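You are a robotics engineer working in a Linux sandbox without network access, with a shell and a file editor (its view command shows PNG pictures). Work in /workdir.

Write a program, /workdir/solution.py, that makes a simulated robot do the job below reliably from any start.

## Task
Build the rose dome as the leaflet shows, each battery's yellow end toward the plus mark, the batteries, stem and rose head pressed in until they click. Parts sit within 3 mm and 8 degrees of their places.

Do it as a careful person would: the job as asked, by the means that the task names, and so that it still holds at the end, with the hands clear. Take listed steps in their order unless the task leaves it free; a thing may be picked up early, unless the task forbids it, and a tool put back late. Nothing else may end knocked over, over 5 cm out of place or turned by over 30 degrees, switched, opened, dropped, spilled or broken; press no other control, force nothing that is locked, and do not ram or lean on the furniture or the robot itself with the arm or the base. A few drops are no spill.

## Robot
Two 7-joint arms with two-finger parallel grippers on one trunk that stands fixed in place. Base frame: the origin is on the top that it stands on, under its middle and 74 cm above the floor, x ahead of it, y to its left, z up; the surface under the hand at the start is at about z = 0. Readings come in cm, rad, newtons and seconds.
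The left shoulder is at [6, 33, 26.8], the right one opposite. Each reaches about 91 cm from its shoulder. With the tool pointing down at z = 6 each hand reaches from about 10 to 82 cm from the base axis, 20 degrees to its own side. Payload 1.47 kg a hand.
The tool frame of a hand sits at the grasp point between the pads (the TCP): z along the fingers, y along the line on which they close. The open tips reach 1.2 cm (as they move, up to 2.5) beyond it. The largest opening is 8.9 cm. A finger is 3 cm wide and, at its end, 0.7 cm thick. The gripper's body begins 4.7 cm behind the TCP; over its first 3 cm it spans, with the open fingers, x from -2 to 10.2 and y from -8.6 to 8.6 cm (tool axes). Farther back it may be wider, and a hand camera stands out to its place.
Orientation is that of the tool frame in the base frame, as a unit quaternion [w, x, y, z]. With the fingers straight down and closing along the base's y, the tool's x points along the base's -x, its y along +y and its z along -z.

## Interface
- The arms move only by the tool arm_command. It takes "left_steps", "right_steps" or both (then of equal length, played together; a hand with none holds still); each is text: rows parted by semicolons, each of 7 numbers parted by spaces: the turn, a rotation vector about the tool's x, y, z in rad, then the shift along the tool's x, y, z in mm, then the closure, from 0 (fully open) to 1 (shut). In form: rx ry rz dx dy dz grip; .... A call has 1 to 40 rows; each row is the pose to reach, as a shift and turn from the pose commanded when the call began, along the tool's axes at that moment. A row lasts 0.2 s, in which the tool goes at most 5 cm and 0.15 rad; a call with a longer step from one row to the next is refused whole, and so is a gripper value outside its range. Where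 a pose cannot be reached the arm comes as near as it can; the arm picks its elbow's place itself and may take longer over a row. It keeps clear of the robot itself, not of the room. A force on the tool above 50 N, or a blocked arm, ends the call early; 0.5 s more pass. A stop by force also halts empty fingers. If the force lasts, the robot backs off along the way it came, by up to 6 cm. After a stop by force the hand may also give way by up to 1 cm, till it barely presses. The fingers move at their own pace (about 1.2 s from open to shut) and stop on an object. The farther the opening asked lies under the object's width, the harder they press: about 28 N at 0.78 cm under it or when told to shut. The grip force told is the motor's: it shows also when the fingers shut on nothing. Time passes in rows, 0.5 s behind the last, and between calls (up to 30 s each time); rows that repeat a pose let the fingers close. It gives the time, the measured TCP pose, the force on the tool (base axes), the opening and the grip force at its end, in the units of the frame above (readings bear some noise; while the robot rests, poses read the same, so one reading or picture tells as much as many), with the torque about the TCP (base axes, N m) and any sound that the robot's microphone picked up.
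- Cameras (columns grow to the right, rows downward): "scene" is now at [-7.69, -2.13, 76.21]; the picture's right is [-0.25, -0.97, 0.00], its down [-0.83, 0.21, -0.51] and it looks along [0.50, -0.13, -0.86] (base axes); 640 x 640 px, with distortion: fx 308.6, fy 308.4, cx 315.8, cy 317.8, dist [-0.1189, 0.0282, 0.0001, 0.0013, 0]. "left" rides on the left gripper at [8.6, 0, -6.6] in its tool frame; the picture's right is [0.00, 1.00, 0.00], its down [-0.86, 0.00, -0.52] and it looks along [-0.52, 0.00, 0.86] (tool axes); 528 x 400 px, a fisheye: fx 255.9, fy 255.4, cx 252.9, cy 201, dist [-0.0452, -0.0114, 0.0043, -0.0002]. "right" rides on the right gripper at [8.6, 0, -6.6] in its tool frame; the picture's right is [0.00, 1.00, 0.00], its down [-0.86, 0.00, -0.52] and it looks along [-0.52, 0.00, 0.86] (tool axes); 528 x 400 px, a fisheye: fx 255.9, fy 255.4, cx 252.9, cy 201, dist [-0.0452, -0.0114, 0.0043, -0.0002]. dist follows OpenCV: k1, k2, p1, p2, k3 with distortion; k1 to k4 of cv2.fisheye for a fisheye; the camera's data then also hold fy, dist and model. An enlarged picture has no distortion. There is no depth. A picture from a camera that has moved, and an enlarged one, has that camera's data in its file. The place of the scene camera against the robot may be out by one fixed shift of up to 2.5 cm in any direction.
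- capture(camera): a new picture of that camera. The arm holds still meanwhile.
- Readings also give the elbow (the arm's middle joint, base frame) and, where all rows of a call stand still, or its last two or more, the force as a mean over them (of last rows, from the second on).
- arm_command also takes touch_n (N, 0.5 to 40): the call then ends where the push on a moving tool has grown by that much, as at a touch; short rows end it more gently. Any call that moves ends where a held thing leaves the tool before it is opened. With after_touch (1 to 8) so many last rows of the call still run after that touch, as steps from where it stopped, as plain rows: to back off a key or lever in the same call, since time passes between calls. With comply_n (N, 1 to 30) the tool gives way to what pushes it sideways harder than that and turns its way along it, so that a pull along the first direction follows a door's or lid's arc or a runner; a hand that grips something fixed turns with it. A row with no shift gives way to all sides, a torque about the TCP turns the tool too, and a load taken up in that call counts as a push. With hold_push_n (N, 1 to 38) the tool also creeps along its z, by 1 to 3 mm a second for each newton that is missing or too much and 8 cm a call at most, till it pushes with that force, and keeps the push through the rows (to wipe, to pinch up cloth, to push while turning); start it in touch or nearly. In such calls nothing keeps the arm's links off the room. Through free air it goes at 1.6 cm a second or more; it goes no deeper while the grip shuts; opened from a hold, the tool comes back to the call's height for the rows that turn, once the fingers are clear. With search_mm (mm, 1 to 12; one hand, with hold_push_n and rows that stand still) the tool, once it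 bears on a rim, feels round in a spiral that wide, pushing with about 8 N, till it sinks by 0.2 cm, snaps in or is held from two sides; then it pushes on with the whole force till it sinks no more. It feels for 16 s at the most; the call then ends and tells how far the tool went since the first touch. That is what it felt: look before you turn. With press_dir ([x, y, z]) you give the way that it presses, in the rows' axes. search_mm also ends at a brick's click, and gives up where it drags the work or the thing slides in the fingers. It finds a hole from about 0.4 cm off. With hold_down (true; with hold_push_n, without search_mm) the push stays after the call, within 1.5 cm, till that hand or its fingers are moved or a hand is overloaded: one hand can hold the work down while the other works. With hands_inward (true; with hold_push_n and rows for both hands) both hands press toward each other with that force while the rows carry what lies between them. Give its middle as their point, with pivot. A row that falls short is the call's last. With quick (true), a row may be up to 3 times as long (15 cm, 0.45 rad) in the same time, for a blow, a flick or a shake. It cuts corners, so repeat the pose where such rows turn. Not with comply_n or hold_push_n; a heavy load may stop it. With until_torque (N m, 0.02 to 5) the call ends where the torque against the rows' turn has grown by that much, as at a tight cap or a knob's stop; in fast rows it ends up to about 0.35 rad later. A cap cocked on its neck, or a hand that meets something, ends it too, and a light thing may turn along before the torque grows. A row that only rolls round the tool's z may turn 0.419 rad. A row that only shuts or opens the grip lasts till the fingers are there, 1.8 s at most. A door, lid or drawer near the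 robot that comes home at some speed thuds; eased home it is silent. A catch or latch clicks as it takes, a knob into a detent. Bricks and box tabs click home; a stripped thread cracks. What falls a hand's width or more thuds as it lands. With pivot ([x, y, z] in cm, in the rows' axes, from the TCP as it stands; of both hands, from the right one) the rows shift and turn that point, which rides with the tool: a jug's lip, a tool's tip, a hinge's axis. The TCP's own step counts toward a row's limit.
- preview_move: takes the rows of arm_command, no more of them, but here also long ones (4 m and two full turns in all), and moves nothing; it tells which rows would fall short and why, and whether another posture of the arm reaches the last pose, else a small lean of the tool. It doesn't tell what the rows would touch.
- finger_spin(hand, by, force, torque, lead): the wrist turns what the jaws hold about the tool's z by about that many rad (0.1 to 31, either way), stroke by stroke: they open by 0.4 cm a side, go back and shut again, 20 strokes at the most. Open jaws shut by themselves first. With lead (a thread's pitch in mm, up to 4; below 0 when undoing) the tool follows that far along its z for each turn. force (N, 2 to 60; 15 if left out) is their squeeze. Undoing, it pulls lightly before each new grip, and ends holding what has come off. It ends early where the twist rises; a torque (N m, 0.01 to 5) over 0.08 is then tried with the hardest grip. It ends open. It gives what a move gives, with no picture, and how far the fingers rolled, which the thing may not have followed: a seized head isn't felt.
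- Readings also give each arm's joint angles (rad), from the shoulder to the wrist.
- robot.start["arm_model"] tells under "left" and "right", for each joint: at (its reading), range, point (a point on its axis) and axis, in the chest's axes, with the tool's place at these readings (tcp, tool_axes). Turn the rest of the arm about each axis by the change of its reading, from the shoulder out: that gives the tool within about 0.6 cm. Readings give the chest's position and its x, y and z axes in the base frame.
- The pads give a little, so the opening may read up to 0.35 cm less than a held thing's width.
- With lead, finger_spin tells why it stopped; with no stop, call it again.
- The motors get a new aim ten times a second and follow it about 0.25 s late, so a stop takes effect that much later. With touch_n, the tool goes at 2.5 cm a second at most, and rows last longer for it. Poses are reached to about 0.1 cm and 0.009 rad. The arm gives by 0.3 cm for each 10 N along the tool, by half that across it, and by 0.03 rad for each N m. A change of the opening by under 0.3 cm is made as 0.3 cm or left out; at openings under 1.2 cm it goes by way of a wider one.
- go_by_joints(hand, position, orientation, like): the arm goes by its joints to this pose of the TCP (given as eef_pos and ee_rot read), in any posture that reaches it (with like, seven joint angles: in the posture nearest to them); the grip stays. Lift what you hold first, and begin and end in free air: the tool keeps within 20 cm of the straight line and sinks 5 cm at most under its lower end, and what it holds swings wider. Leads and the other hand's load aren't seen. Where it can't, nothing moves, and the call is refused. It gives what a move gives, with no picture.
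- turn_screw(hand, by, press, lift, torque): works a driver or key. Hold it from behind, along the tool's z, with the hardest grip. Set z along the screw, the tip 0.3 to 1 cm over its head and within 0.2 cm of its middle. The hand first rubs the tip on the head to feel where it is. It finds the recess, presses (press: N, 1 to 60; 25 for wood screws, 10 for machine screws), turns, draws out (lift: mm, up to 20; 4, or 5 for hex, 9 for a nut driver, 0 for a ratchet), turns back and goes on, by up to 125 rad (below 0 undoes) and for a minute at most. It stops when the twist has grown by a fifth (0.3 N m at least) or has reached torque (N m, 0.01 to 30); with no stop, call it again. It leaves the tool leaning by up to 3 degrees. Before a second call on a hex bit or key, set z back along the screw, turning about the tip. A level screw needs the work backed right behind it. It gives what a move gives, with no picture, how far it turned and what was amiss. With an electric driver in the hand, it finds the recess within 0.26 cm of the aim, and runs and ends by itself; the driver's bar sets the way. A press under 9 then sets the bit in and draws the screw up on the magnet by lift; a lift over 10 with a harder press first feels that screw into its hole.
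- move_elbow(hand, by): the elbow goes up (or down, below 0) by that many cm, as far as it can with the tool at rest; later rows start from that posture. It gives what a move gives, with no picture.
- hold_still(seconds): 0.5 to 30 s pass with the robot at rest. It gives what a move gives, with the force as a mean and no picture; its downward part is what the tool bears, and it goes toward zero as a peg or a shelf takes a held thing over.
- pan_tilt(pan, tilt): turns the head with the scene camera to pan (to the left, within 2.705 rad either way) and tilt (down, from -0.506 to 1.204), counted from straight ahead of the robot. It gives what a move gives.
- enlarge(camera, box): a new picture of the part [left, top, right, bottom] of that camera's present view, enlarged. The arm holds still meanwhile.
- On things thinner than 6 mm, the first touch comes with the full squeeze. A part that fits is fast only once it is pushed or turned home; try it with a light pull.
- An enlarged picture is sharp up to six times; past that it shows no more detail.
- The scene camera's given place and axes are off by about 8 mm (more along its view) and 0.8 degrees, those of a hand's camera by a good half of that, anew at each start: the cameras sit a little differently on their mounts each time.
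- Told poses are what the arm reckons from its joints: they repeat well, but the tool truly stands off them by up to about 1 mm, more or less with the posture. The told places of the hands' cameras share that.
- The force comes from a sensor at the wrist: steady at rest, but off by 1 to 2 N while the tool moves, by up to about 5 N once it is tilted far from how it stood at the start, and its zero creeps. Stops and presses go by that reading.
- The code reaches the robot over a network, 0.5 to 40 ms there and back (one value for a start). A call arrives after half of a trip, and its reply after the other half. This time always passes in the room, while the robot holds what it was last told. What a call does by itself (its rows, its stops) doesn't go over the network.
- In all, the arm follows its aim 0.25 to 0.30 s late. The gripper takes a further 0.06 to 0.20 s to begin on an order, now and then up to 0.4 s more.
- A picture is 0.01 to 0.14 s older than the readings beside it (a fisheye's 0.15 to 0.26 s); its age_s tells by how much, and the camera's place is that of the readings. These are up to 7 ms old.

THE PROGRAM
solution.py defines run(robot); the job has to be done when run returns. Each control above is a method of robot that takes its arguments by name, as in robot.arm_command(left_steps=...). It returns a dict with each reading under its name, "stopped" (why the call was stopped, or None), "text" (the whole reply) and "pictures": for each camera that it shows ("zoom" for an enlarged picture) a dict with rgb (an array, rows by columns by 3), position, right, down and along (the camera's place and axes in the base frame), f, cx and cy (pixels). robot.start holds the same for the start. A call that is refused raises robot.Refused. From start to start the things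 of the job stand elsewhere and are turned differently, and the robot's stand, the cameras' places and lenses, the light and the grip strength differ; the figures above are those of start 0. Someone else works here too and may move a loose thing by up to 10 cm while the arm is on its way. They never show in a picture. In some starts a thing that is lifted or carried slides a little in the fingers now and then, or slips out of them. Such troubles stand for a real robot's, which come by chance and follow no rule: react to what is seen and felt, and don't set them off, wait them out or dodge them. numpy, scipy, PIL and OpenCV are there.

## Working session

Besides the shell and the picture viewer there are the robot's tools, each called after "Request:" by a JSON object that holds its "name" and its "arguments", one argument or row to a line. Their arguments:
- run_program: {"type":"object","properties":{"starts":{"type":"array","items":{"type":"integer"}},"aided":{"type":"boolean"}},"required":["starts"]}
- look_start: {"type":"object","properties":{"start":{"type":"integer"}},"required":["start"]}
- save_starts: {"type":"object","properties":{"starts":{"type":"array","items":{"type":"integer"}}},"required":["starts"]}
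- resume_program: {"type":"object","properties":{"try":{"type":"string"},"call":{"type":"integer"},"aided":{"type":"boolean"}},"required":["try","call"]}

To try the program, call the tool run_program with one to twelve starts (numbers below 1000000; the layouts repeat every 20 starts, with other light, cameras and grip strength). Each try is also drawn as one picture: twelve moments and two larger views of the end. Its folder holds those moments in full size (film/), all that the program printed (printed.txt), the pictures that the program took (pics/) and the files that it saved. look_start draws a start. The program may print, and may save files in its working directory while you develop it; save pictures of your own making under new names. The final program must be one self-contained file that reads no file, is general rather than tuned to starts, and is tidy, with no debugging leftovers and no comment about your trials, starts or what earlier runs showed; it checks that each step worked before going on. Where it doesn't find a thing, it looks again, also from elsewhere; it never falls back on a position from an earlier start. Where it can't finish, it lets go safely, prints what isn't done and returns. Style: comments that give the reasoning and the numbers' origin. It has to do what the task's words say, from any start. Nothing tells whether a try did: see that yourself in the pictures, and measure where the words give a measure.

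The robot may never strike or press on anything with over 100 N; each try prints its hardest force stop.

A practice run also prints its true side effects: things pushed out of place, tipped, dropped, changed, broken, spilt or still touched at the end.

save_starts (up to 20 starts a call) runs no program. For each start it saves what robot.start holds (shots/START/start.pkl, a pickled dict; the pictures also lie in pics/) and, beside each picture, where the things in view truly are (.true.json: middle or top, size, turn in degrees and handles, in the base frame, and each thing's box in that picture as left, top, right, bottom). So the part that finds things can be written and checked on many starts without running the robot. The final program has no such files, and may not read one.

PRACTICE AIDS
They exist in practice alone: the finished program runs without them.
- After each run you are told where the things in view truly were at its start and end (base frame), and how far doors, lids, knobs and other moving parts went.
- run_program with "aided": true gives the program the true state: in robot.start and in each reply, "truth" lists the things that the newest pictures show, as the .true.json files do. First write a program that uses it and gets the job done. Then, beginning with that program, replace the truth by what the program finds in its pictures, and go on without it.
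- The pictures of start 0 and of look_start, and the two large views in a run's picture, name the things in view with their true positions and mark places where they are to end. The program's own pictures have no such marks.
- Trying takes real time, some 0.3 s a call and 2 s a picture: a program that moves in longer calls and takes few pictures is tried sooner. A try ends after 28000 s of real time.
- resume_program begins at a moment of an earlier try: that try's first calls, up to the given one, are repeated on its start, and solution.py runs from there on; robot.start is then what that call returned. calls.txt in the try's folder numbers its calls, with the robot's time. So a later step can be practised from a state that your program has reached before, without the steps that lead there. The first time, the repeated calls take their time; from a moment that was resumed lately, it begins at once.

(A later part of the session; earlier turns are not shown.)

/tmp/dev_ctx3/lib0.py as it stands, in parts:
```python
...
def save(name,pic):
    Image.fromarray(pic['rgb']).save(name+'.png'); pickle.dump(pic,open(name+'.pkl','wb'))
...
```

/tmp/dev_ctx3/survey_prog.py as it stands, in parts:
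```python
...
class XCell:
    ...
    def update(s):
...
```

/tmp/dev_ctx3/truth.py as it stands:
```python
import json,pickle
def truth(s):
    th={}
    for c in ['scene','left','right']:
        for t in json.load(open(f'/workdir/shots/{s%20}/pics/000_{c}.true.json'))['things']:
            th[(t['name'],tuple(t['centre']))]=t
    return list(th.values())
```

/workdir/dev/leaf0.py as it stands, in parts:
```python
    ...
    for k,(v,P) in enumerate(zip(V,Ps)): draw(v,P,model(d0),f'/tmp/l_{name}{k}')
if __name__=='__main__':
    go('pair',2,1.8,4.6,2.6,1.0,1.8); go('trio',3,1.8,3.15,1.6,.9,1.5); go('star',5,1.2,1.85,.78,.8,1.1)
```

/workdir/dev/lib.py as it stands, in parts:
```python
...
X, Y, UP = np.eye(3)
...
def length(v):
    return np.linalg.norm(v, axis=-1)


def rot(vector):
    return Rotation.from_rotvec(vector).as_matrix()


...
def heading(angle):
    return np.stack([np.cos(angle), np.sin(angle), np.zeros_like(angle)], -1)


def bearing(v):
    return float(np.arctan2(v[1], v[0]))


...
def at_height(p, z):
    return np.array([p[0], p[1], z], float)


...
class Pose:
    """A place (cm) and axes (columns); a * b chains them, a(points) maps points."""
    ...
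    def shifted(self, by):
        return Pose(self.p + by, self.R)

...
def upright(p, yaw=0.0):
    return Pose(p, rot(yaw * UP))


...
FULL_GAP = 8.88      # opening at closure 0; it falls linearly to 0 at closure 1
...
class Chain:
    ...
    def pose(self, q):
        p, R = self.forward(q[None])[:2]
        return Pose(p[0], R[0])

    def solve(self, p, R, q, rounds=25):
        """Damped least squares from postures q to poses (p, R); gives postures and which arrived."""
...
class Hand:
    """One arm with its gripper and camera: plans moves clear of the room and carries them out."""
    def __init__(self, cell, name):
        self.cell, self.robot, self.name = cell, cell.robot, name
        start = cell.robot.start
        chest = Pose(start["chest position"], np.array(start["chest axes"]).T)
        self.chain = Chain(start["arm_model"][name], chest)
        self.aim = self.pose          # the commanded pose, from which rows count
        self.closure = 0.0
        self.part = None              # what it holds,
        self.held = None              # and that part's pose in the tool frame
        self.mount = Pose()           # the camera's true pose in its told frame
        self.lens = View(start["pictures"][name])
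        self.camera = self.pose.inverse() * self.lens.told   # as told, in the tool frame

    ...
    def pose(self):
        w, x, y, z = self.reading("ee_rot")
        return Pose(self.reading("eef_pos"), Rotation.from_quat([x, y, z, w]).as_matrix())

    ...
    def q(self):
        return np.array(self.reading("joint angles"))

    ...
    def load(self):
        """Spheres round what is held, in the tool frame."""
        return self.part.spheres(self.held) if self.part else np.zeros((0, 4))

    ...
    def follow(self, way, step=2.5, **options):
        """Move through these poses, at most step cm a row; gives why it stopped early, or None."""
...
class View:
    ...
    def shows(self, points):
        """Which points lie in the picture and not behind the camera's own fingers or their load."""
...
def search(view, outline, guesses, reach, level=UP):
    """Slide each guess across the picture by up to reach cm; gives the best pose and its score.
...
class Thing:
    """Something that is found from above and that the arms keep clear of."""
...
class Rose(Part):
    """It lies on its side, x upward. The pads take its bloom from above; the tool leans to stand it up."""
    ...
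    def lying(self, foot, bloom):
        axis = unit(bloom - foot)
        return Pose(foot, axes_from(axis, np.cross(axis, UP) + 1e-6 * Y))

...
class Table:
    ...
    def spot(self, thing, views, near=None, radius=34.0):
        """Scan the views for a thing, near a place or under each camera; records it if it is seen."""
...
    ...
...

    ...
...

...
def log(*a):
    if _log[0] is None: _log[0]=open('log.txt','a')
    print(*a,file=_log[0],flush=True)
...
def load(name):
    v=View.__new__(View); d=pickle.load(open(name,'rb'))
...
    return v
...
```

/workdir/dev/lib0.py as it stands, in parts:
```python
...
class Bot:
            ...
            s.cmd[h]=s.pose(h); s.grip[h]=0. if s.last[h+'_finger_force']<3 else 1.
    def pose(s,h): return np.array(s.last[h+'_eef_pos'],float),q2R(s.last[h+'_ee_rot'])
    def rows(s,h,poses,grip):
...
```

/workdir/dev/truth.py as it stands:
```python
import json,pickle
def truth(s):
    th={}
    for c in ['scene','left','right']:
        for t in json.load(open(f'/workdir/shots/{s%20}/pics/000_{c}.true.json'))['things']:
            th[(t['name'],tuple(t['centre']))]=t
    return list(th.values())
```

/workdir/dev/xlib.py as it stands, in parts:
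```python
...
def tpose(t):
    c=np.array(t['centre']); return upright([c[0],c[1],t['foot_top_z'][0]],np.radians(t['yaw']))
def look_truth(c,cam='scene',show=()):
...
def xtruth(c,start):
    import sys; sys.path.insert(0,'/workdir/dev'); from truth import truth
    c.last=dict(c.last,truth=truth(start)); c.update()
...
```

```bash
                if hand.go(ways, need=1.5) is not None:
                    return True
        return False

    def survey_view(self, which, x, y):
        hand, point = self.hands[which], np.array([x, y, 0.0])
        return [hand.shot(point, 31)] if self.overhead(hand, point, 55) else []

    def survey(self):
        """Find all things, and find out how the hands' cameras truly sit."""
        for hand in self.hands:
            hand.follow([Pose(at_height(hand.aim.p, max(hand.aim.p[2], 38)), hand.aim.R)], step=4)
        views = [(self.hands[spot[0]], view) for spot in SURVEY for view in self.survey_view(*spot)]
        for thing in self.things:
            self.spot(thing, [view for _, view in views])
        for thing in (self.leaflet, self.dome, self.base):
            if thing.pose is None:
                self.find(thing)
        self.blind = False
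        for hand in self.hands[::-1]:
            self.calibrate(hand)
        for hand, view in views:
            view.camera = view.told * hand.mount
        for thing in self.things:
            if thing.pose and thing is not self.base:
                near = thing.place
                self.spot(thing, [view for _, view in views if view.shows(near)], near, 4)
        log_things(self)   #D

    def find(self, thing, near=(30, 0)):
        """Look for a thing from all the survey's places, nearest first, and then from beside them."""
        log("FIND", thing.name)   #D
        self.record(thing, None)
        was_blind, self.blind = self.blind, self.blind or thing in (self.dome, self.base)
        spots = sorted(SURVEY, key=lambda spot: length(np.subtract(spot[1:], near[:2])))
        found = any(self.spot(thing, self.survey_view(which, x + dx, y + dy))
                    for dx, dy in ((0, 0), (7, -7), (-6, 7)) for which, x, y in spots)
        if not found:
            raise Trouble(f"the {thing.name} is nowhere to be seen")
        self.blind = was_blind

    def glance(self, hand, thing):
        """Look down on a thing and its neighbours before the hand goes among them."""
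        place = thing.place
        if not self.overhead(hand, place):
            raise Trouble(f"the {hand.name} hand finds no way over the {thing.name}")
        view = hand.shot(at_height(place, 0), 22)
        missing = self.refresh(view)
        show(f"glance_{thing.name}", view, [(t.pose, t.outline) for t in self.things if t.pose])   #D
        log("glance", thing.name, hand.name, thing.place, "missing", [t.name for t in missing])   #D
        if self.dome in missing or thing in missing:
            raise Lost(self.dome if self.dome in missing else thing)

    def calibrate(self, hand):
        """The camera's true mount, from six views of the base; done again if the base was moved meanwhile."""
        for _ in range(3):
            try:
                self.glance(hand, self.base)
            except Lost as lost:
                self.find(lost.thing, lost.thing.place)
            middle = self.base.pose(3 * UP)
            outward = bearing(middle - hand.chain.shoulder)
            views, poses = [], []
            self.park(hand.other)
            for side, lean, away, aside in CALIBRATION:
                changes = [(turn, back) for turn in (0, 0.3, -0.3, 0.6, -0.6) for back in (0, 6)]
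                ways = []
                for turn, back in changes:
                    R = pointing_down(outward + side + turn, lean)
                    ways.append([Pose(middle + R @ (aside * Y - hand.camera((away + back) * UP)), R)])
                # Things are known to about 2 cm so far.
                if hand.go(ways, [3 * abs(turn) + 0.3 * back for turn, back in changes], need=3.0) is not None:
                    view = hand.shot(middle, 6.5)
                    pose, score = locate([view], base_outline, [self.base.pose], 2.5, [1, 1, 1, 0.05, 0.05, 0.1])
                    if score > 0.5:
                        views.append(view)
                        poses.append(pose)
            self.overhead(hand, middle)
            if len(views) >= 4:
                mount, base = calibrate(views, poses, base_outline)
                misses = [length(view.pixels(pose(DECK * UP)) - view.pixels(base(DECK * UP), view.told * mount))
                          / view.scale(base.p) for view, pose in zip(views, poses)]
                log("mount", hand.name, mount.p, rotvec(mount.R), base.p, np.degrees(base.yaw).round(1), np.array(misses))   #D
                if max(misses) < 0.25:
                    hand.mount = mount
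                    return self.record(self.base, base)
        raise Trouble(f"the {hand.name} camera does not get a steady view of the base")

    def sight(self, hand, tool, rise, points, touched):
        """Two pictures of points, from either side of the way down to the pose tool; None if there is no room.

        They are taken in the posture in which the hand then works, so the arm's own errors cancel.
        The hand ends rise cm over tool.
        """
        self.park(hand.other)
        above = tool.shifted(rise * UP)
        # Leaning more than this, the camera would look level, into the clutter of the room.
        level = above * Pose(R=rot(max(0, np.arcsin(-tool.R[2, 0]) - 0.45) * Y))
        across = heading(bearing(tool.R[:, 1]))
        sides = ((-4.5, 4.5), (4.5, -4.5), (7, 0), (-7, 0), (-2.5, 2.5))
        for higher in (0, 3, 8, 15):
            ways = []
            for shifts in sides:
                a, b = (hand.vantage(level.shifted(by * across + higher * UP), points) for by in shifts)
                ways.append([a, a.toward(b, 0.5), b, b.toward(above, 0.5), above, tool])
            chosen = hand.go(ways, [0, 0, 1.5, 1.5, 3], touched=touched)
            if chosen is not None:
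                middle = points.mean(0)
                radius = length(points - middle).max() + 1.5
                views = [hand.shot(middle, radius)]
                hand.glide(ways[chosen][2])
                views.append(hand.shot(middle, radius))
                hand.glide(above)
                return views
        return None

E
cat > dev/h_job.py <<'E'
# ---------------------------------------------------------------- the job

HOVER = 7.0     # the open fingers then clear the part that they are to take
SEEN = 0.3      # the share of an outline that has to be found for a thing to count as there
ATTEMPTS = 5


class Job(Cell):
    """Builds the dome, part by part: take it, line it up, lower it, press it, look at it."""

    def build(self):
        self.survey()
        for part in self.parts:
            for _ in range(ATTEMPTS):
                try:
                    log("=====", part.name, self.last["clock"])   #D
                    self.build_in(part)
                    break
                except Trouble as trouble:
                    print(f"{part.name}: {trouble}")
                    log("TROUBLE", part.name, trouble)   #D
                    self.let_go()
                    if isinstance(trouble, Lost):
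                        self.find(trouble.thing, trouble.near)
            else:
                raise Trouble(f"the {part.name} would not go in")

    def build_in(self, part):
        if part.pose is None:
            self.find(part)
        hand = self.take(part)
        seat = self.put_in(hand, part)
        self.inspect(hand, part, seat)
        self.overhead(hand, self.base.place)

    # ---- choosing

    def free_seats(self, part):
        taken = [other.seat.p for other in self.built()[1:] if other.name == part.name]
        return [seat for seat in part.seats() if all(length(seat.p - p) > 1 for p in taken)]

    def rise(self, part):
        """How far over its seat the part is 2 cm clear of all that is built so far."""
        return max(thing.top + (thing.seat.p[2] if thing.seat else 0) for thing in self.built()) + 2 - part.height

    def reach(self, hand, poses, rise, gap, touched):
        """What it costs this hand to come down to each of the poses, with the other one parked."""
        keys = np.round([[*pose.p, *pose.R.ravel()] for pose in poses], 2) + 0.0
        _, first, back = np.unique(keys, axis=0, return_index=True, return_inverse=True)
        ways = [[poses[i].shifted(rise * UP), poses[i]] for i in first]
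        return hand.postures(ways, gap, touched, other=False)[0][back.ravel()]

    def plan(self, part):
        """The hands and grips with which the part can be both taken and built in, the best first."""
        takes = [part.pose * grip for grip, _ in part.grips]
        puts = [self.base.pose * seat * grip for grip, _ in part.grips for seat in self.free_seats(part)]
        width = np.mean(part.widths)
        fingers = np.vstack([finger_spheres(gap) for gap in np.linspace(width, part.wide, 3)])
        touched = [part] + self.built() * bool(length((part.place - self.base.place)[:2]) < 4)
        # Raised by 0.45 cm, so that what the part stands on does not count as being in the way.
        room = room_left(placed(np.array([take.p + 0.45 * UP for take in takes]),
                                np.array([take.R for take in takes]), fingers), self.obstacles(touched))
        own = np.array([cost for _, cost in part.grips]) + 12 * np.maximum(0, 0.55 - room)
        own[room < -0.3] = np.inf
        options = []
        for hand in self.hands:
            costs = own + self.reach(hand, takes, HOVER, part.wide, touched)
            if np.isfinite(costs).any():
                costs += self.reach(hand, puts, self.rise(part), width, self.built()).reshape(len(takes), -1).min(1)
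                options += [(cost, hand, grip) for cost, (grip, _) in zip(costs, part.grips) if np.isfinite(cost)]
        if not options:
            raise Trouble("no hand has room to take it and build it in")
        options.sort(key=lambda option: option[0])
        log("plan", part.name, len(options), [(round(c, 1), h.name[0], round(float(np.arcsin(-g.R[2, 0])), 2)) for c, h, g in options[:3]], "room %.2f" % room[[g for g, _ in part.grips].index(options[0][2])])   #D
        return [option[1:] for option in options]

    # ---- taking

    def take(self, part):
        """Look at the part, grip it and lift it; gives the hand."""
        self.glance(self.plan(part)[0][0], part)
        for _ in range(3):
            before = part.pose
            for hand, grip in self.plan(part)[:4]:
                hand.set_gap(part.wide)
                views = self.sight(hand, before * grip, HOVER, before(part.solid[:, :3].tolist() + part.outline(ABOVE)[:, :3].tolist()), [part] + self.built())
                if views:
                    break
            else:
                raise Trouble("there is no room to look at it closely")
            pose, score = part.gauge(views, before)
            show(f"take_{part.name}", views, [(pose, part.outline)])   #D
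            log("gauge", pose.p, "moved", pose.p - before.p, "yaw %.1f tilt %.1f score %.2f" % (np.degrees(pose.yaw), np.degrees(pose.tilt), score))   #D
            if score < SEEN:
                raise Trouble("from close by it is not where it was seen")
            self.record(part, pose)
            # The grip was chosen for the rough pose; it holds good if the exact one is much the same.
            if length(pose(grip.p) - before(grip.p)) < 1.2 and length(rotvec(pose.R @ before.R.T)) < 0.4:
                break
        tool = part.pose * grip
        hand.glide(tool.shifted(HOVER * UP))
        if hand.follow([tool], step=0.5, touch_n=5) and hand.pose.p[2] - tool.p[2] > 0.25:
            raise Trouble("the fingers met something on their way down")
        hand.set_gap(part.squeeze)
        log("closed", hand.gap, hand.reading("finger_force"), "off", hand.pose.p - tool.p, "F", hand.force)   #D
        if not part.widths[0] < hand.gap < part.widths[1]:
            raise Trouble(f"the fingers closed to {hand.gap:.1f} cm, which is not its width")
        hand.part, hand.held, self.origin = part, hand.pose.inverse() * part.pose, part.pose
        self.record(part, None)
        hand.glide(tool.shifted(HOVER * UP), step=1.2)
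        self.feel(hand)
        return hand

    def feel(self, hand):
        """Make sure that the fingers still hold the part."""
        if hand.part and hand.gap < hand.part.widths[0]:
            part, hand.part = hand.part, None
            raise Lost(part, hand.pose.p)

    def gauge_held(self, hand):
        """See how the part sits in the fingers now."""
        self.feel(hand)
        part = hand.part
        guess = hand.pose * hand.held
        points = guess(part.held_outline(ABOVE)[:, :3])
        view = hand.shot(points.mean(0), length(points - points.mean(0)).max() + 1.5)
        view.load = ()
        pose, score = part.gauge_held(view, guess)
        show(f"held_{part.name}", view, [(pose, part.held_outline)])   #D
        log("held", (pose.p - guess.p) @ view.tool.R, np.degrees(rotvec(pose.R @ guess.R.T) @ view.tool.R), "score %.2f" % score, "gap", hand.gap)   #D
        if score >= SEEN:
            hand.held = view.tool.inverse() * pose

    # ---- building in

    def landmarks(self):
        """Outlines in the base's frame: one by which the build is found, and that of its free top."""
        if not self.cover.seat:
            return base_outline, base_outline
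        if self.dome.seat:
            return moved(self.dome.seat, dome_outline), moved(self.dome.seat, knob_outline)
        mound = moved(self.cover.seat, cover_outline)
        if not self.stem.seat:
            return mound, post_outline
        bare = self.built()[-1]
        if bare is self.stem or bare.height + bare.top < 11:
            low = POST_TOP + 0.6 if bare is self.stem else bare.height + 1.9
            return mound, lambda eye: shaft_outline(low, self.stem.height + STEM_LENGTH, eye)
        return mound, mound

    def gauge_base(self, views):
        whole, top = self.landmarks()
        turn = 0.05 if whole is base_outline else FIXED
        pose, score = locate(views, whole, [self.base.pose], 1.6, [0.3, 0.3, 0.5, FIXED, FIXED, turn])
        if score < SEEN:
            show("lost_base", views, [(pose, whole)])   #D
            raise Lost(self.base)
        exact, share = fit(views, top, pose, [0.08, 0.08, 0.03, FIXED, FIXED, FIXED], 0.15)
        show("base", views, [(pose, whole), (exact, top)])   #D
        log("base", pose.p, "moved", pose.p - self.base.pose.p, "yaw %.1f score %.2f" % (np.degrees(pose.yaw), score), "top", exact.p - pose.p, "%.2f" % share)   #D
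        self.record(self.base, exact if share > 0.5 else pose)

    def line_up(self, hand, part):
        """Bring the part over the best of its seats and measure both; gives that seat."""
        seats, rise = self.free_seats(part), self.rise(part)
        tools = [self.base.pose * seat * hand.held.inverse() for seat in seats]
        costs = self.reach(hand, tools, rise, hand.gap, self.built())
        points = self.base.pose(np.vstack([outline(ABOVE + X)[:, :3] for outline in self.landmarks()]))
        for i in np.argsort(costs)[:4]:
            views = np.isfinite(costs[i]) and self.sight(hand, tools[i], rise, points, self.built())
            if views:
                self.gauge_base(views)
                self.gauge_held(hand)
                return seats[i]
        raise Trouble("there is no room to bring it over the base")

    def lower(self, hand, pose):
        """Lower the part to pose, feeling for the way in where it lands on a rim. True when it is down."""
        part = hand.part
        goal = pose * hand.held.inverse()
        clicks, before = self.clicks, np.inf
        hand.glide(Pose(at_height(goal.p, hand.aim.p[2]), goal.R))
        self.unloaded = hand.force
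        for _ in range(6):
            hand.follow([Pose(at_height(hand.aim.p, goal.p[2] - 0.5), goal.R)], step=0.4, touch_n=3)
            self.feel(hand)
            over = hand.pose.p[2] - goal.p[2]
            felt = hand.force - self.unloaded
            log("lowered", hand.pose.p - goal.p, "F", felt, "M", hand.reading("moment"), hand.gap)   #D
            if over < part.slack or self.clicks > clicks:
                return True
            if over > part.lead + 0.6 and over > before - 0.1:
                return False   # something is in the way above its guide
            if part.lead - 0.4 < over < part.lead + 0.6 and not (part.squeeze or part.heavy):
                hand.send([hand.aim] * 3, hold_push_n=6, search_mm=4,
                          press_dir=[round(float(v), 3) for v in -hand.aim.R[2]])
                log("SEARCH", hand.pose.p - goal.p, self.last["text"][:0], self.last["stopped"])   #D
                if self.clicks > clicks:
                    return True
                if hand.pose.p[2] - goal.p[2] > over - 0.15:
                    return False
            else:
                # It rubs on its guide: give way to the side by what the arm yields, 0.015 cm a newton.
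                hand.send([hand.aim.shifted(0.02 * felt * [1, 1, 0])])
            before = over
        return False

    def press(self, hand, clicks):
        """Push down in steps of 6 N till the part clicks; 42 N is more than any of them needs."""
        # A push from a bent arm also pushes toward its shoulder; the aim is moved against that.
        out = hand.aim.p - hand.chain.shoulder
        sway = out * [1, 1, 0] * out[2] / (out[:2] @ out[:2])
        for _ in range(14):
            felt = hand.force - self.unloaded
            if self.clicks > clicks or felt[2] > 40:
                break
            sink = 0.03 * min(6, 42 - felt[2])
            stopped = hand.send([hand.aim.shifted(sink * (sway - UP) + 0.01 * felt * [1, 1, 0])])
            log("  press", hand.pose.p, hand.force - self.unloaded, hand.gap)   #D
            if stopped:
                break
        hand.send([Pose(hand.pose.p, hand.aim.R)])
        return self.clicks > clicks

    def withdraw(self, hand, by):
        """Go up, in the plane of the pads."""
        across = hand.aim.R[:, 1]
        hand.glide(hand.aim.shifted(by * unit(UP - across * across[2])), step=1.5)

    def put_in(self, hand, part):
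        """Carry the part to the base, set it in its place and let go; gives its seat."""
        if not part.heavy:
            self.overhead(hand, self.origin.p)
        self.gauge_held(hand)
        self.glance(hand, self.base)
        for _ in range(3):
            self.feel(hand)
            seat, clicks = self.line_up(hand, part), self.clicks
            above = hand.aim
            if self.lower(hand, self.base.pose * seat) and (not part.click or self.press(hand, clicks)):
                hand.set_gap(part.loose)
                hand.part = None
                self.record(part, self.base.pose * seat)
                self.withdraw(hand, self.rise(part))
                return seat
            hand.glide(Pose(at_height(hand.aim.p, above.p[2]), hand.aim.R), step=1.0)
        raise Trouble("it does not go home")

    def inspect(self, hand, part, seat):
        """See that the part stays in its place with the hand clear of it."""
        due = self.base.pose * seat
        points = due(np.vstack([part.solid[:, :3], part.outline(ABOVE)[:, :3]]))
        views = self.sight(hand, hand.aim, 0.0, points, self.built() + [part])
        if not views:
            raise Trouble("there is no room to look at it in its place")
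        if part.heavy:
            self.gauge_base(views)
            due = self.base.pose * seat
        pose, score = part.gauge(views, due)
        off, turn = pose.p - due.p, length(rotvec(pose.R @ due.R.T))
        show(f"inspect_{part.name}", views, [(pose, part.outline)])   #D
        log("inspect", off, "turn %.1f score %.2f" % (np.degrees(turn), score))   #D
        if score < SEEN:
            raise Lost(part)
        self.record(part, pose)
        if length(off[:2]) > part.play or abs(off[2]) > 0.45 or turn > np.radians(6.5):
            raise Trouble(f"it sits {length(off):.1f} cm and {np.degrees(turn):.0f} degrees off its place")
        part.seat = seat
        self.base_yaw = self.base.pose.yaw

    # ---- after trouble

    def let_go(self):
        """Put back what a hand holds, open the fingers and go up."""
        for hand in self.hands:
            if hand.part and hand.gap < hand.part.widths[0]:
                hand.part = None
            if hand.part:
                part, tool = hand.part, self.origin * hand.held.inverse()
                self.withdraw(hand, 1.0)
                if hand.go([[tool.shifted(HOVER * UP), tool]], touched=self.boards) is not None:
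                    self.lower(hand, self.origin)
                    self.record(part, hand.pose * hand.held)
                    hand.set_gap(part.wide)
                    hand.part = None
            elif hand.pose.p[2] < 28:
                hand.set_gap(min(hand.gap + 1.5, FULL_GAP))
            if hand.pose.p[2] < 28:
                hand.follow([hand.aim.shifted(HOVER * UP)], step=1.5)
                self.overhead(hand, hand.pose.p)


def run(robot):
    job = Job(robot)
    try:
        job.build()
        print("The rose dome is built.")
    except Trouble as trouble:
        undone = [part.name for part in job.parts if part.seat is None]
        print(f"Stopped: {trouble}. Not built in: {', '.join(undone)}.")
        log("GAVE UP", trouble)   #D
    log("END", job.last["clock"])   #D
E
python3 - <<'E'
def sub(f,a,b):
    s=open(f).read(); assert a in s,(f,a); open(f,'w').write(s.replace(a,b,1))
sub('dev/a_geom.py','''def unit(v):''','''class Lost(Trouble):
    """A thing is not where it should be, and has to be looked for."""

    def __init__(self, thing, near=None):
        super().__init__(f"the {thing.name} is gone from where it was")
        self.thing, self.near = thing, thing.place if near is None else near


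def unit(v):''')
sub('dev/d_parts.py','def ring_outline','''def post_outline(eye):
    """The post's top, as it shows inside the cover's collar."""
    return np.vstack([rim(POST_TOP, 0.43, DARK, n=24), rim(POST_TOP, POST_R - 0.04, BRIGHT, n=24)])


def ring_outline''')
sub('dev/d_parts.py','def stem_foot_outline','''def shaft_outline(low, top, eye):
    """The bare end of the stem in the build, where it has all colours behind it."""
    return np.vstack([flanks(low, top - 0.1, STEM_R, ANY, eye, 14), rim(top - 0.05, STEM_R - 0.04, ANY, eye, -1, n=24)])


def stem_foot_outline''')
sub('dev/f_table.py','''        self.blind = True

''','''        self.blind = True     # a tall thing may stand anywhere
        self.base_yaw = 0.0   # kept for when the cover hides the marks that show it

''')
sub('dev/f_table.py','''        if thing is self.base:
            for part''','''        if thing is self.base:
            self.base_yaw = pose.yaw if pose else self.base_yaw
            for part''')
sub('dev/h_job.py','''        self.base_yaw = self.base.pose.yaw
''','')
E
cat > dev/y_dev.py <<'E'
# dev helpers
import pickle, time, sys
from PIL import Image
np.set_printoptions(precision=2,suppress=True,linewidth=220,legacy='1.25')
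_log=[None,0,time.process_time()]
def log(*a):
    if _log[0] is None: _log[0]=open('log.txt','a')
    print(*a,file=_log[0],flush=True)
def keep(name,view):
    d={k:((v.p,v.R) if isinstance(v,Pose) else v) for k,v in view.__dict__.items() if k not in('shades','rgb')}
    Image.fromarray(view.rgb).save(name+'.png'); pickle.dump(d,open(name+'.pkl','wb'))
def load(name):
    v=View.__new__(View); d=pickle.load(open(name,'rb'))
    v.__dict__={k:(Pose(*x) if k in('told','camera','tool') and x is not None else x) for k,x in d.items()}; v.__dict__.setdefault('gap',8.88); v.__dict__.setdefault('load',())
    if 'rgb' not in d: v.rgb=np.array(Image.open(name[:-4]+'.png').convert('RGB'))
    return v
def draw(view,pose,outline,name=None,im=None,col=(255,0,255)):
    im=view.rgb.copy() if im is None else im
    for u in in_picture(view,pose,outline)[1]: cv2.circle(im,(int(round(u[0]*16)),int(round(u[1]*16))),20,col,-1,cv2.LINE_AA,4)
    if name: Image.fromarray(im).save(name+'.png')
    return im
def show(name,views,marks):
    _log[1]+=1; name='%03d_%s'%(_log[1],name.split()[-1] if ' ' not in name else name.split('_')[0]+'_'+name.split()[-1])
    views=views if isinstance(views,list) else [views]; ims=[]
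    for k,v in enumerate(views):
        keep(f'v{name}{k}',v); im=v.rgb.copy()
        for j,(p,o) in enumerate(marks): draw(v,p,o,im=im,col=((255,0,255),(0,255,255))[j%2])
        ims.append(cv2.resize(im,(528,528)))
    Image.fromarray(np.hstack(ims)).save(f's{name}.jpg',quality=85); pickle.dump([(p.p,p.R) for p,_ in marks],open(f'm{name}.pkl','wb')); log('  [%s cpu %.0f]'%(name,time.process_time()-_log[2]))
def log_things(c):
    log('things',[(t.name.split()[-1],t.pose and t.place.round(1).tolist()) for t in c.things])
E
cat > dev/mk.sh <<'E'
#!/bin/bash
# dev build (with logging) -> solution.py and dev/lib.py; "mk.sh final" strips the dev lines
cd /workdir
if [ "$1" = final ]; then cat dev/[a-h]_*.py | grep -v '#D$' > solution.py; else cat dev/[a-h]_*.py dev/y_dev.py > dev/lib.py; cp dev/lib.py solution.py; fi
python3 -c "import solution"; wc -l solution.py
E
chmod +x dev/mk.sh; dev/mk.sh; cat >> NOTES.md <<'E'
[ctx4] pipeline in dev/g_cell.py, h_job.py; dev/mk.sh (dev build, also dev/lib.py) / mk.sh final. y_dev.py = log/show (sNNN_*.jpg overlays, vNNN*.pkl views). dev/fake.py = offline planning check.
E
```

```text
1891 solution.py
```

```bash
cd /workdir; cat > dev/fake.py <<'E'
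import sys,os,pickle,time; sys.path.insert(0,'/workdir/dev')
import lib; from lib import *
from truth import truth
class Fake:
    class Refused(Exception): pass
    def __init__(s,n):
        s.start=pickle.load(open(f'/workdir/shots/{n}/start.pkl','rb')); s.state={k:v for k,v in s.start.items() if k not in('pictures','arm_model')}; s.calls=0; s.joint=0; s.least=(9,)
    def put(s,h,q,pose):
        x,y,z,w=Rotation.from_matrix(pose.R).as_quat(); s.state=dict(s.state); s.state.update({h.name+'_joint angles':list(q),h.name+'_eef_pos':list(pose.p),h.name+'_ee_rot':[w,x,y,z],'stopped':None,'heard':None})
    def hand(s,n): return s.job.hands[n=='right']
    def go_by_joints(s,hand,position,orientation,like):
        w,x,y,z=orientation; s.put(s.hand(hand),like,Pose(position,Rotation.from_quat([x,y,z,w]).as_matrix())); s.joint+=1; return s.state
    def arm_command(s,left_steps=None,right_steps=None,**o):
        h=s.hand('left' if left_steps else 'right'); q=h.q[None]; s.calls+=1
        for r in (left_steps or right_steps).split(';'):
            v=np.array(r.split(),float); P=h.aim*Pose(v[3:6]/10,rot(v[:3])); q,ok=h.chain.solve(P.p[None],P.R[None],q,6)
        s.put(h,q[0],P if ok[0] else h.chain.pose(q[0])); g=FULL_GAP*(1-v[6])
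        s.state[h.name+'_finger_gap']=np.mean(s.part.widths) if s.part and abs(g-s.part.squeeze)<.01 else g
        return s.state
def setup(n):
    r=Fake(n); j=Job(r); r.job=j; r.part=None; bats=[0,1]
    for t in truth(n):
        nm=t['name'].split()[-1]; c=np.array(t['centre']); y=np.radians(t['yaw']); z=t['foot_top_z'][0]
        if nm=='block': continue
        th=j.parts[bats.pop(0)] if nm=='battery' else next(x for x in j.things if x.name.split()[-1]==nm)
        if nm=='trio': c=c-.55*heading(y)
        if nm=='leaflet': c=c-9.65*heading(y+np.pi/2); y+=np.pi/2
        th.pose=upright(at_height(c,z),y)
        if nm=='head': th.pose=ROSE[n](j)
    return r,j
V=lambda n:[load(f'/workdir/sv/{n}/w{k}.pkl') for k in range(7)]
def rose(n):
    def f(j):
        t=next(t for t in truth(n) if t['name'].endswith('head')); c=np.array(t['centre']); vs=V(n); v=min([v for v in vs if v.shows(c)],key=lambda v:length((v.camera.p-c)[:2]))
        j.rose.pose=None; assert j.spot(j.rose,[v],c,5); P=j.rose.pose; d=heading(bearing(P.axis))*np.sin(np.radians(t['tilt']))+UP*np.cos(np.radians(t['tilt']))
        return j.rose.lying(c-3.15*d,c+1.05*d)
    return f
ROSE={n:rose(n) for n in range(20)}
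if __name__=='__main__':
  Hand.shot=lambda s,p,r:type('V',(),{})(); Job.refresh=lambda s,v:[]; Job.gauge_base=lambda s,v:None; Job.gauge_held=lambda s,h:None; lib.show=lambda *a:None
  Thing.gauge=Rose.gauge=lambda s,v,g:(g,1.0); Job.press=lambda s,h,c:True
  for n in map(int,sys.argv[1:]):
    lib._log[0]=open(f'/tmp/fake{n}.txt','w'); r,j=setup(n); t0=time.time(); out=[]
    for t in j.things:
        if t.pose is None and t not in j.boards: out.append('no '+t.name); v=V(n); j.spot(t,v)
    for h in j.hands: h.follow([Pose(at_height(h.aim.p,38),h.aim.R)])
    j.blind=False
    for p in j.parts:
        r.part=p; log('=====',p.name)
        try: j.build_in(p); out.append([h for h in j.hands if h.pose.p[0]>0][0].name[0])
        except Trouble as e:
            out.append(f'[{p.name}: {e}]'); 
            for h in j.hands: h.part=None
            p.seat=j.free_seats(p)[0]; p.pose=j.base.pose*p.seat
            for h in j.hands:
                if h.pose.p[2]<28: h.follow([h.aim.shifted(8*UP)])
    print(n,'%.0fs'%(time.time()-t0),r.joint,r.calls,*out,flush=True)
E
export OMP_NUM_THREADS=1 OPENBLAS_NUM_THREADS=1; python3 dev/fake.py 12 2>&1 | tail; cut -c1-170 /tmp/fake12.txt | grep plan | awk 'NR%2==0'
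```

```text
12 21s 98 168 r l l l l l l l r r r
plan battery 20 [(1.3, 'r', -0.0), (2.3, 'r', -0.0), (2.5, 'r', 0.22)] room 0.70
plan battery 15 [(2.0, 'l', -0.0), (2.0, 'l', -0.0), (2.9, 'l', 0.22)] room 0.70
plan moss cover 101 [(0.2, 'l', -0.0), (0.2, 'l', -0.0), (0.2, 'l', -0.0)] room 3.40
plan light ring 132 [(1.2, 'l', -0.0), (1.2, 'l', -0.0), (1.6, 'l', -0.0)] room 0.64
plan stem 47 [(1.5, 'l', -0.0), (1.5, 'l', -0.0), (1.5, 'l', -0.0)] room 1.06
plan leaf pair 16 [(1.4, 'l', -0.0), (1.4, 'l', -0.0), (2.4, 'l', 0.22)] room 0.75
plan leaf trio 60 [(1.1, 'l', -0.0), (1.2, 'l', -0.0), (1.4, 'l', -0.0)] room 0.70
plan sepal star 80 [(1.4, 'l', -0.0), (2.0, 'l', 0.18), (2.1, 'l', 0.18)] room 0.64
plan rose head 32 [(0.6, 'r', 0.96), (0.8, 'r', 1.13), (1.1, 'r', 1.31)] room 0.99
plan dome 130 [(0.2, 'r', -0.0), (0.2, 'r', -0.0), (0.2, 'r', -0.0)] room 12.53
plan bow 2 [(5.7, 'r', 0.42), (6.6, 'r', -0.42)] room 0.76
```

```bash
cd /workdir; export OMP_NUM_THREADS=1 OPENBLAS_NUM_THREADS=1; (python3 dev/fake.py 0 1 2 3 4 5 6 7 8 9 > /tmp/f0.txt 2>&1 &  python3 dev/fake.py 10 11 13 14 15 16 17 18 19 > /tmp/f1.txt 2>&1; wait); cat /tmp/f0.txt /tmp/f1.txt | cut -c1-250; for n in $(seq 0 19); do grep -h plan /tmp/fake$n.txt | awk 'NR%2==0' | python3 -c "
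import sys,re
for l in sys.stdin:
    m=re.search(r'\[\(([\d.]+)',l)
    if float(m.group(1))>4.5: print($n,l.strip()[:130])"; done; grep -c STOP /tmp/fake*.txt | grep -v ':0'
```

```text
0 21s 101 156 l [battery: no hand has room to take it and build it in] l r l r r r l r r
1 18s 108 169 r [battery: there is no room to look at it in its place] l r l r l l l l l
2 20s 104 168 l l l l l l l l r r l
3 20s 106 168 l l l l l r l l l r l
4 18s 88 157 l l [moss cover: there is no room to look at it closely] l l l l l l r r
5 19s 103 168 l l l l l r l r r r l
6 19s 78 142 [battery: no hand has room to take it and build it in] l [moss cover: there is no room to look at it closely] l l l l l r r r
7 20s 92 168 l l l l l r r r r r r
8 20s 111 168 r r l r l l l r r r l
9 19s 120 168 l l l r l r l r l r r
10 18s 100 155 r r r r l [leaf pair: no hand has room to take it and build it in] l l l r l
11 19s 111 168 l l l r l l r r l r r
13 19s 99 168 l l l l l r r l l r r
14 17s 108 155 l r r r l r l [sepal star: no hand has room to take it and build it in] r r l
15 17s 91 153 r r r r l [leaf pair: no hand has room to take it and build it in] l l l r l
16 20s 100 169 r r l l l l l l l r r
17 19s 108 169 r r l l l l r l r r r
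18 18s 105 169 l r r r l l l l l r l
19 20s 109 173 r r r r l l l r l l l
1 plan leaf trio 12 [(7.4, 'l', -0.42), (7.4, 'l', 0.42), (8.6, 'l', -0.22)] room 0.30
6 plan leaf trio 36 [(5.3, 'l', 0.42), (5.7, 'l', -0.42), (6.1, 'r', 0.42)] room 0.49
9 plan bow 2 [(5.6, 'r', 0.42), (6.5, 'r', -0.42)] room 0.76
11 plan leaf pair 10 [(6.1, 'l', 0.22), (6.1, 'l', -0.22), (6.6, 'l', 0.42)] room 0.25
12 plan bow 2 [(5.7, 'r', 0.42), (6.6, 'r', -0.42)] room 0.76
18 plan leaf pair 20 [(9.4, 'l', -0.0), (9.5, 'l', 0.22), (9.6, 'l', -0.0)] room -0.07
18 plan rose head 3 [(13.8, 'l', 1.48), (14.8, 'l', 1.48), (16.8, 'l', 1.31)] room -0.19
```

Request:
{"name": "run_program", "arguments": {
  "starts": [3]
}}

```text
start 3: the program ran to its end; ended at 584 s after 467 calls; force stops 0; side effects: none; picture: runs/028_start3/film.png
truly, at the start (base frame, cm): marble dome base middle [42.8, 1.6, 3.2], turned 41.0 degrees; moss cover middle [11.3, -12.4, 2.0], turned 71.0 degrees; light ring middle [64.5, 31.7, 0.6], turned 3.0 degrees; large leaf pair middle [9.4, 13.4, 0.9], turned 48.0 degrees; small leaf trio middle [33.8, 56.5, 0.9], turned 41.0 degrees; sepal star middle [45.1, 18.6, 0.6], turned -162.0 degrees; clear dome middle [45.4, -23.5, 10.4], turned 5.0 degrees; satin bow middle [30.3, -19.8, 1.4], turned 59.0 degrees; battery middle [22.0, -8.4, 0.7], turned 127.0 degrees; battery middle [28.2, -7.0, 0.7], turned 64.0 degrees; rose stem middle [47.8, 44.0, 5.1], turned -90.0 degrees; silk rose head middle [31.9, 17.7, 2.2], turned 167.0 degrees; battery rest middle [26.5, 21.2, 0.6], turned -95.0 degrees; leaflet middle [68.2, -4.4, 13.3], turned -90.0 degrees; peg board middle [43.8, 35.5, 1.4], turned -90.0 degrees
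truly, at the end (base frame, cm): marble dome base middle [40.3, 3.4, 3.2], turned 43.0 degrees; moss cover middle [11.3, -12.4, 2.0], turned 71.0 degrees; light ring middle [64.5, 31.7, 0.6], turned 3.0 degrees; large leaf pair middle [9.4, 13.4, 0.9], turned 48.0 degrees; small leaf trio middle [33.8, 56.5, 0.9], turned 41.0 degrees; sepal star middle [45.1, 18.6, 0.6], turned -162.0 degrees; clear dome middle [45.4, -23.5, 10.4], turned 5.0 degrees; satin bow middle [30.3, -19.8, 1.4], turned 59.0 degrees; battery middle [42.3, 1.3, 3.5], turned 43.0 degrees; battery middle [28.4, -7.7, 0.7], turned 58.0 degrees; rose stem middle [47.8, 44.0, 5.1], turned -90.0 degrees; silk rose head middle [31.9, 17.7, 2.2], turned 167.0 degrees; battery rest middle [26.5, 21.2, 0.6], turned -95.0 degrees
battery: the left hand was stopped on its way: the pose is out of reach
battery: the left hand was stopped on its way: the pose is out of reach
battery: the left hand was stopped on its way: the pose is out of reach
battery: the left hand was stopped on its way: the pose is out of reach
battery: the left hand was stopped on its way: the pose is out of reach
battery: the left hand was stopped on its way: the pose is out of reach
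battery: the left hand was stopped on its way: the pose is out of reach
battery: the left hand was stopped on its way: the pose is out of reach
Stopped: the battery would not go in. Not built in: battery, moss cover, light ring, stem, leaf pair, leaf trio, sepal star, rose head, dome, bow.
```

```bash
cd /workdir; cut -c1-330 runs/028_start3/log.txt | head -60
```

```text
  [001_glance_base cpu 9]
glance base right [43.12  1.42  0.  ] missing ['rest']
mount right [-0.53 -0.02 -0.37] [0. 0. 0.] [42.81  1.69 -0.01] 40.3 [0.02 0.02 0.02 0.27 0.03 0.02]
  [002_glance_base cpu 10]
glance base right [43.12  1.75  0.  ] missing []
mount right [-0.69 -0.17 -0.17] [-0.    0.01  0.  ] [42.76  1.7  -0.02] 40.4 [0.02 0.04 0.04 0.06 0.03 0.05]
  [003_glance_base cpu 11]
glance base left [42.76  1.37  0.  ] missing []
mount left [ 0.17 -0.18  0.28] [-0.01 -0.    0.  ] [42.7   1.65 -0.01] 40.3 [0.04 0.03 0.03 0.01 0.03 0.03]
things [('leaflet', [58.3, -3.9, 0.0]), ('board', [43.4, 35.5, 0.0]), ('rest', [26.1, 21.6, 0.0]), ('base', [42.7, 1.7, -0.0]), ('cover', [11.0, -12.4, 0.0]), ('head', [31.5, 16.9, 2.5]), ('dome', [45.1, -23.6, 0.0]), ('bow', [30.0, -19.8, 0.0]), ('battery', [21.8, -8.5, 0.0]), ('battery', [27.8, -7.0, 0.0]), ('pair', [9.3, 13.5
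===== battery 100.7
plan battery 20 [(1.6, 'l', -0.0), (2.6, 'l', -0.0), (2.7, 'l', 0.22)] room 0.70
  [004_glance_battery cpu 13]
glance battery left [21.78 -8.46  0.  ] missing []
plan battery 20 [(1.6, 'l', -0.0), (2.6, 'l', -0.0), (2.7, 'l', 0.22)] room 0.70
  [005_take_battery cpu 14]
gauge [21.78 -8.36 -0.23] moved [ 0.    0.1  -0.23] yaw 126.9 tilt 0.0 score 0.71
closed 1.43 28.3 off [-0.02 -0.02  0.02] F [0.  0.1 0.1]
  [006_held_battery cpu 14]
held [-0.16  0.18 -0.01] [-0.   -2.28  0.11] score 0.74 gap 1.4
  [007_glance_base cpu 15]
glance base left [42.7   1.65  0.  ] missing []
  [008_base cpu 15]
base [42.87  1.8  -0.33] moved [ 0.17  0.15 -0.33] yaw 40.4 score 0.50 top [ 0.  0. -0.] 0.51
  [009_held_battery cpu 16]
held [ 0.08 -0.03 -0.  ] [ 0.   -0.01  0.18] score 0.71 gap 1.4
lowered [0.01 0.05 0.71] F [ 0.6 -0.2 -1.9] M [-0.08, -0.04, -0.02] 1.4
  press [45.11 -0.75  5.75] [1.7 1.1 1.7] 1.4
  press [45.11 -0.75  5.75] [1.3 0.9 5.6] 1.4
  press [45.11 -0.75  5.75] [0.6 1.7 8.2] 1.4
  press [45.1  -0.72  5.64] [2.3 0.2 8.1] 1.4
  press [45.1  -0.72  5.64] [ 1.   2.  12.4] 1.4
STOP [45.1  -0.72  5.63] [44.86 -0.41  4.67] [ 0.67  0.52  0.04  1.83 -0.02  0.99 -1.71] [-0.1] the pose is out of reach eft joints allow a turn about the tool's z of: [1.92, -5.411]
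chest position: [-0.01, -0.02, 26.8]
chest axes: [[1.0, 0.0, 0.0002], [0.0, 1.0, 0.0], [-0.0002, 0.0, 1.0]]
head pan, tilt: [0.187, 1.093]
  press [45.1  -0.72  5.63] [ 0.6  0.9 13.7] 1.4
STOP [44.9  -0.47 10.2 ] [45.1  -0.72 11.12] [ 0.66  0.44  0.05  1.81 -0.02  1.1  -1.71] [2.31] the pose is out of reach .59]
left joints allow a turn about the tool's z of: [1.396, -5.411]
chest position: [-0.01, -0.02, 26.8]
chest axes: [[1.0, 0.0, 0.0], [0.0, 1.0, 0.0], [0.0, 0.0, 1.0]]
head pan, tilt: [0.187, 1.093]
TROUBLE battery the left hand was stopped on its way: the pose is out of reach
lowered [ 0.03 -0.02  0.09] F [-0.1 -0.3  0.9] M [0.0, 0.03, -0.01] 1.4
===== battery 152.2
plan battery 20 [(1.7, 'l', -0.0), (2.7, 'l', 0.22), (3.0, 'l', -0.0)] room 0.55
  [010_glance_battery cpu 16]
glance battery left [22.06 -8.38  0.  ] missing []
plan battery 20 [(1.6, 'l', -0.0), (2.7, 'l', 0.22), (2.7, 'l', -0.0)] room 0.70
  [011_take_battery cpu 17]
gauge [21.78 -8.36 -0.35] moved [-0.28  0.02 -0.35] yaw 126.5 tilt 0.0 score 0.67
closed 1.43 27.7 off [0.01 0.06 0.12] F [0.6 0.7 1.9]
  [012_held_battery cpu 18]
held [-0.11  0.12 -0.17] [-0.   -1.97 -0.48] score 0.83 gap 1.4
  [013_glance_base cpu 18]
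glance base left [42.21  1.8   0.  ] missing []
  [014_base cpu 19]
base [42.55  1.93 -0.19] moved [ 0.34  0.13 -0.19] yaw 39.7 score 0.68 top [ 0.  0. -0.] 0.67
  [015_held_battery cpu 19]
held [ 0.12 -0.03  0.  ] [-0.02  0.46  0.43] score 0.76 gap 1.4
```

```bash
cd /workdir; grep -rh -A3 "LOST" runs/0[012]*/log.txt | head -8 | cut -c1-400; grep -rl -i "short" runs/*/calls.txt runs/*/printed.txt | head -3; head -c 600 runs/028_start3/calls.txt; python3 dev/mont.py /tmp/m.png 2 1056 runs/028_start3/s005*.jpg runs/028_start3/s008*.jpg runs/028_start3/s004*.jpg runs/028_start3/s006*.jpg; cat dev/mont.py
```

```text
LOST [ 21.07 -25.3   19.05] [ 18.279 -22.943  20.101] [ 1.33   0.475 -0.017  1.511  0.016  1.152  1.152] [3.619] 
right_joint angles: [-1.695, -0.173, -0.099, 1.791, -0.021, 1.527, -1.4]
right_elbow: [5.49, -32.99, 56.6]
left joints allow a turn about the tool's z of: [0.0, -0.349]
--
LOST [ 43.76 -21.46  29.79] [ 43.8   -21.6    41.096] [ 0.967  0.963 -0.01   0.379  0.01   1.799  0.424] [6.562] ight_joint angles: [-1.688, -0.173, -0.105, 1.791, -0.021, 1.527, -1.4]
right_elbow: [5.39, -32.99, 56.6]
left joints allow a turn about the tool's z of: [3.491, -2.618]
runs/005_start2/printed.txt
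1 0.8 s arm_command
2 1.9 s arm_command
3 4.5 s go_by_joints
4 6.9 s go_by_joints
5 10.3 s go_by_joints
6 10.3 s enlarge
7 12.4 s go_by_joints
8 12.4 s enlarge
9 14.3 s go_by_joints
10 14.3 s enlarge
11 16.1 s go_by_joints
12 18.6 s go_by_joints
13 21.2 s go_by_joints
14 24.0 s go_by_joints
15 25.9 s go_by_joints
16 25.9 s enlarge
17 28.6 s go_by_joints
18 28.6 s enlarge
19 30.4 s go_by_joints
20 30.4 s enlarge
21 32.9 s go_by_joints
22 32.9 s enlarge
23 42.3 s go_by_joints
24 42.3 s enlarge
25 44.9 s go_by_joints
26 44.9 s enlarge
27 46.4 s go_by_joints
28 46.4 s enlarge
29 49.5 s go_by_jointimport sys
from PIL import Image,ImageDraw
# usage: mont.py out cols size [rot] files...
out,cols,size=sys.argv[1],int(sys.argv[2]),int(sys.argv[3]); fs=sys.argv[4:]; rot=False
if fs[0]=='rot': rot=True; fs=fs[1:]
W=Image.new('RGB',(cols*size,size*((len(fs)+cols-1)//cols)))
for i,f in enumerate(fs):
    im=Image.open(f).convert('RGB')
    if rot: im=im.rotate(180)
    s=size/max(im.size); im=im.resize((int(im.size[0]*s),int(im.size[1]*s)),Image.LANCZOS)
    ImageDraw.Draw(im).text((2,2),'/'.join(f.split('/')[-2:])[-34:-4],fill=(255,0,255))
    W.paste(im,(size*(i%cols),size*(i//cols)))
W.save(out)
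```

```bash
cd /workdir; grep -i -B1 -A1 "short" runs/005_start2/printed.txt | cut -c1-400 | head -12; cat > dev/mont.py <<'E'
import sys
from PIL import Image,ImageDraw
# usage: mont.py out width height files...  (rows of pictures, each scaled to height)
out,width,size=sys.argv[1],int(sys.argv[2]),int(sys.argv[3]); x=y=0; P=[]
for f in sys.argv[4:]:
    im=Image.open(f).convert('RGB'); s=size/im.size[1]; im=im.resize((int(im.size[0]*s),size),Image.LANCZOS)
    ImageDraw.Draw(im).text((2,2),'/'.join(f.split('/')[-2:])[-34:-4],fill=(255,0,255))
    if x+im.size[0]>width: x=0; y+=size
    P.append((im,x,y)); x+=im.size[0]
W=Image.new('RGB',(max(x+im.size[0] for im,x,y in P),y+size))
for im,x,y in P: W.paste(im,(x,y))
W.save(out)
E
python3 dev/mont.py /tmp/m.png 1320 440 runs/028_start3/s005*.jpg runs/028_start3/s006*.jpg runs/028_start3/s008*.jpg runs/028_start3/s004*.jpg
```

```text
0.5 4.43 0.0 13.4
dict_keys(['stopped', 'text', 'right hand would fall short', 'pictures']) right hand would fall short: row 2, 3, 4 (row 2: the arm would meet the robot's body; short by 10.3 cm and 0.0 rad; another posture of the arm reaches the last pose)
every row is in reach
```

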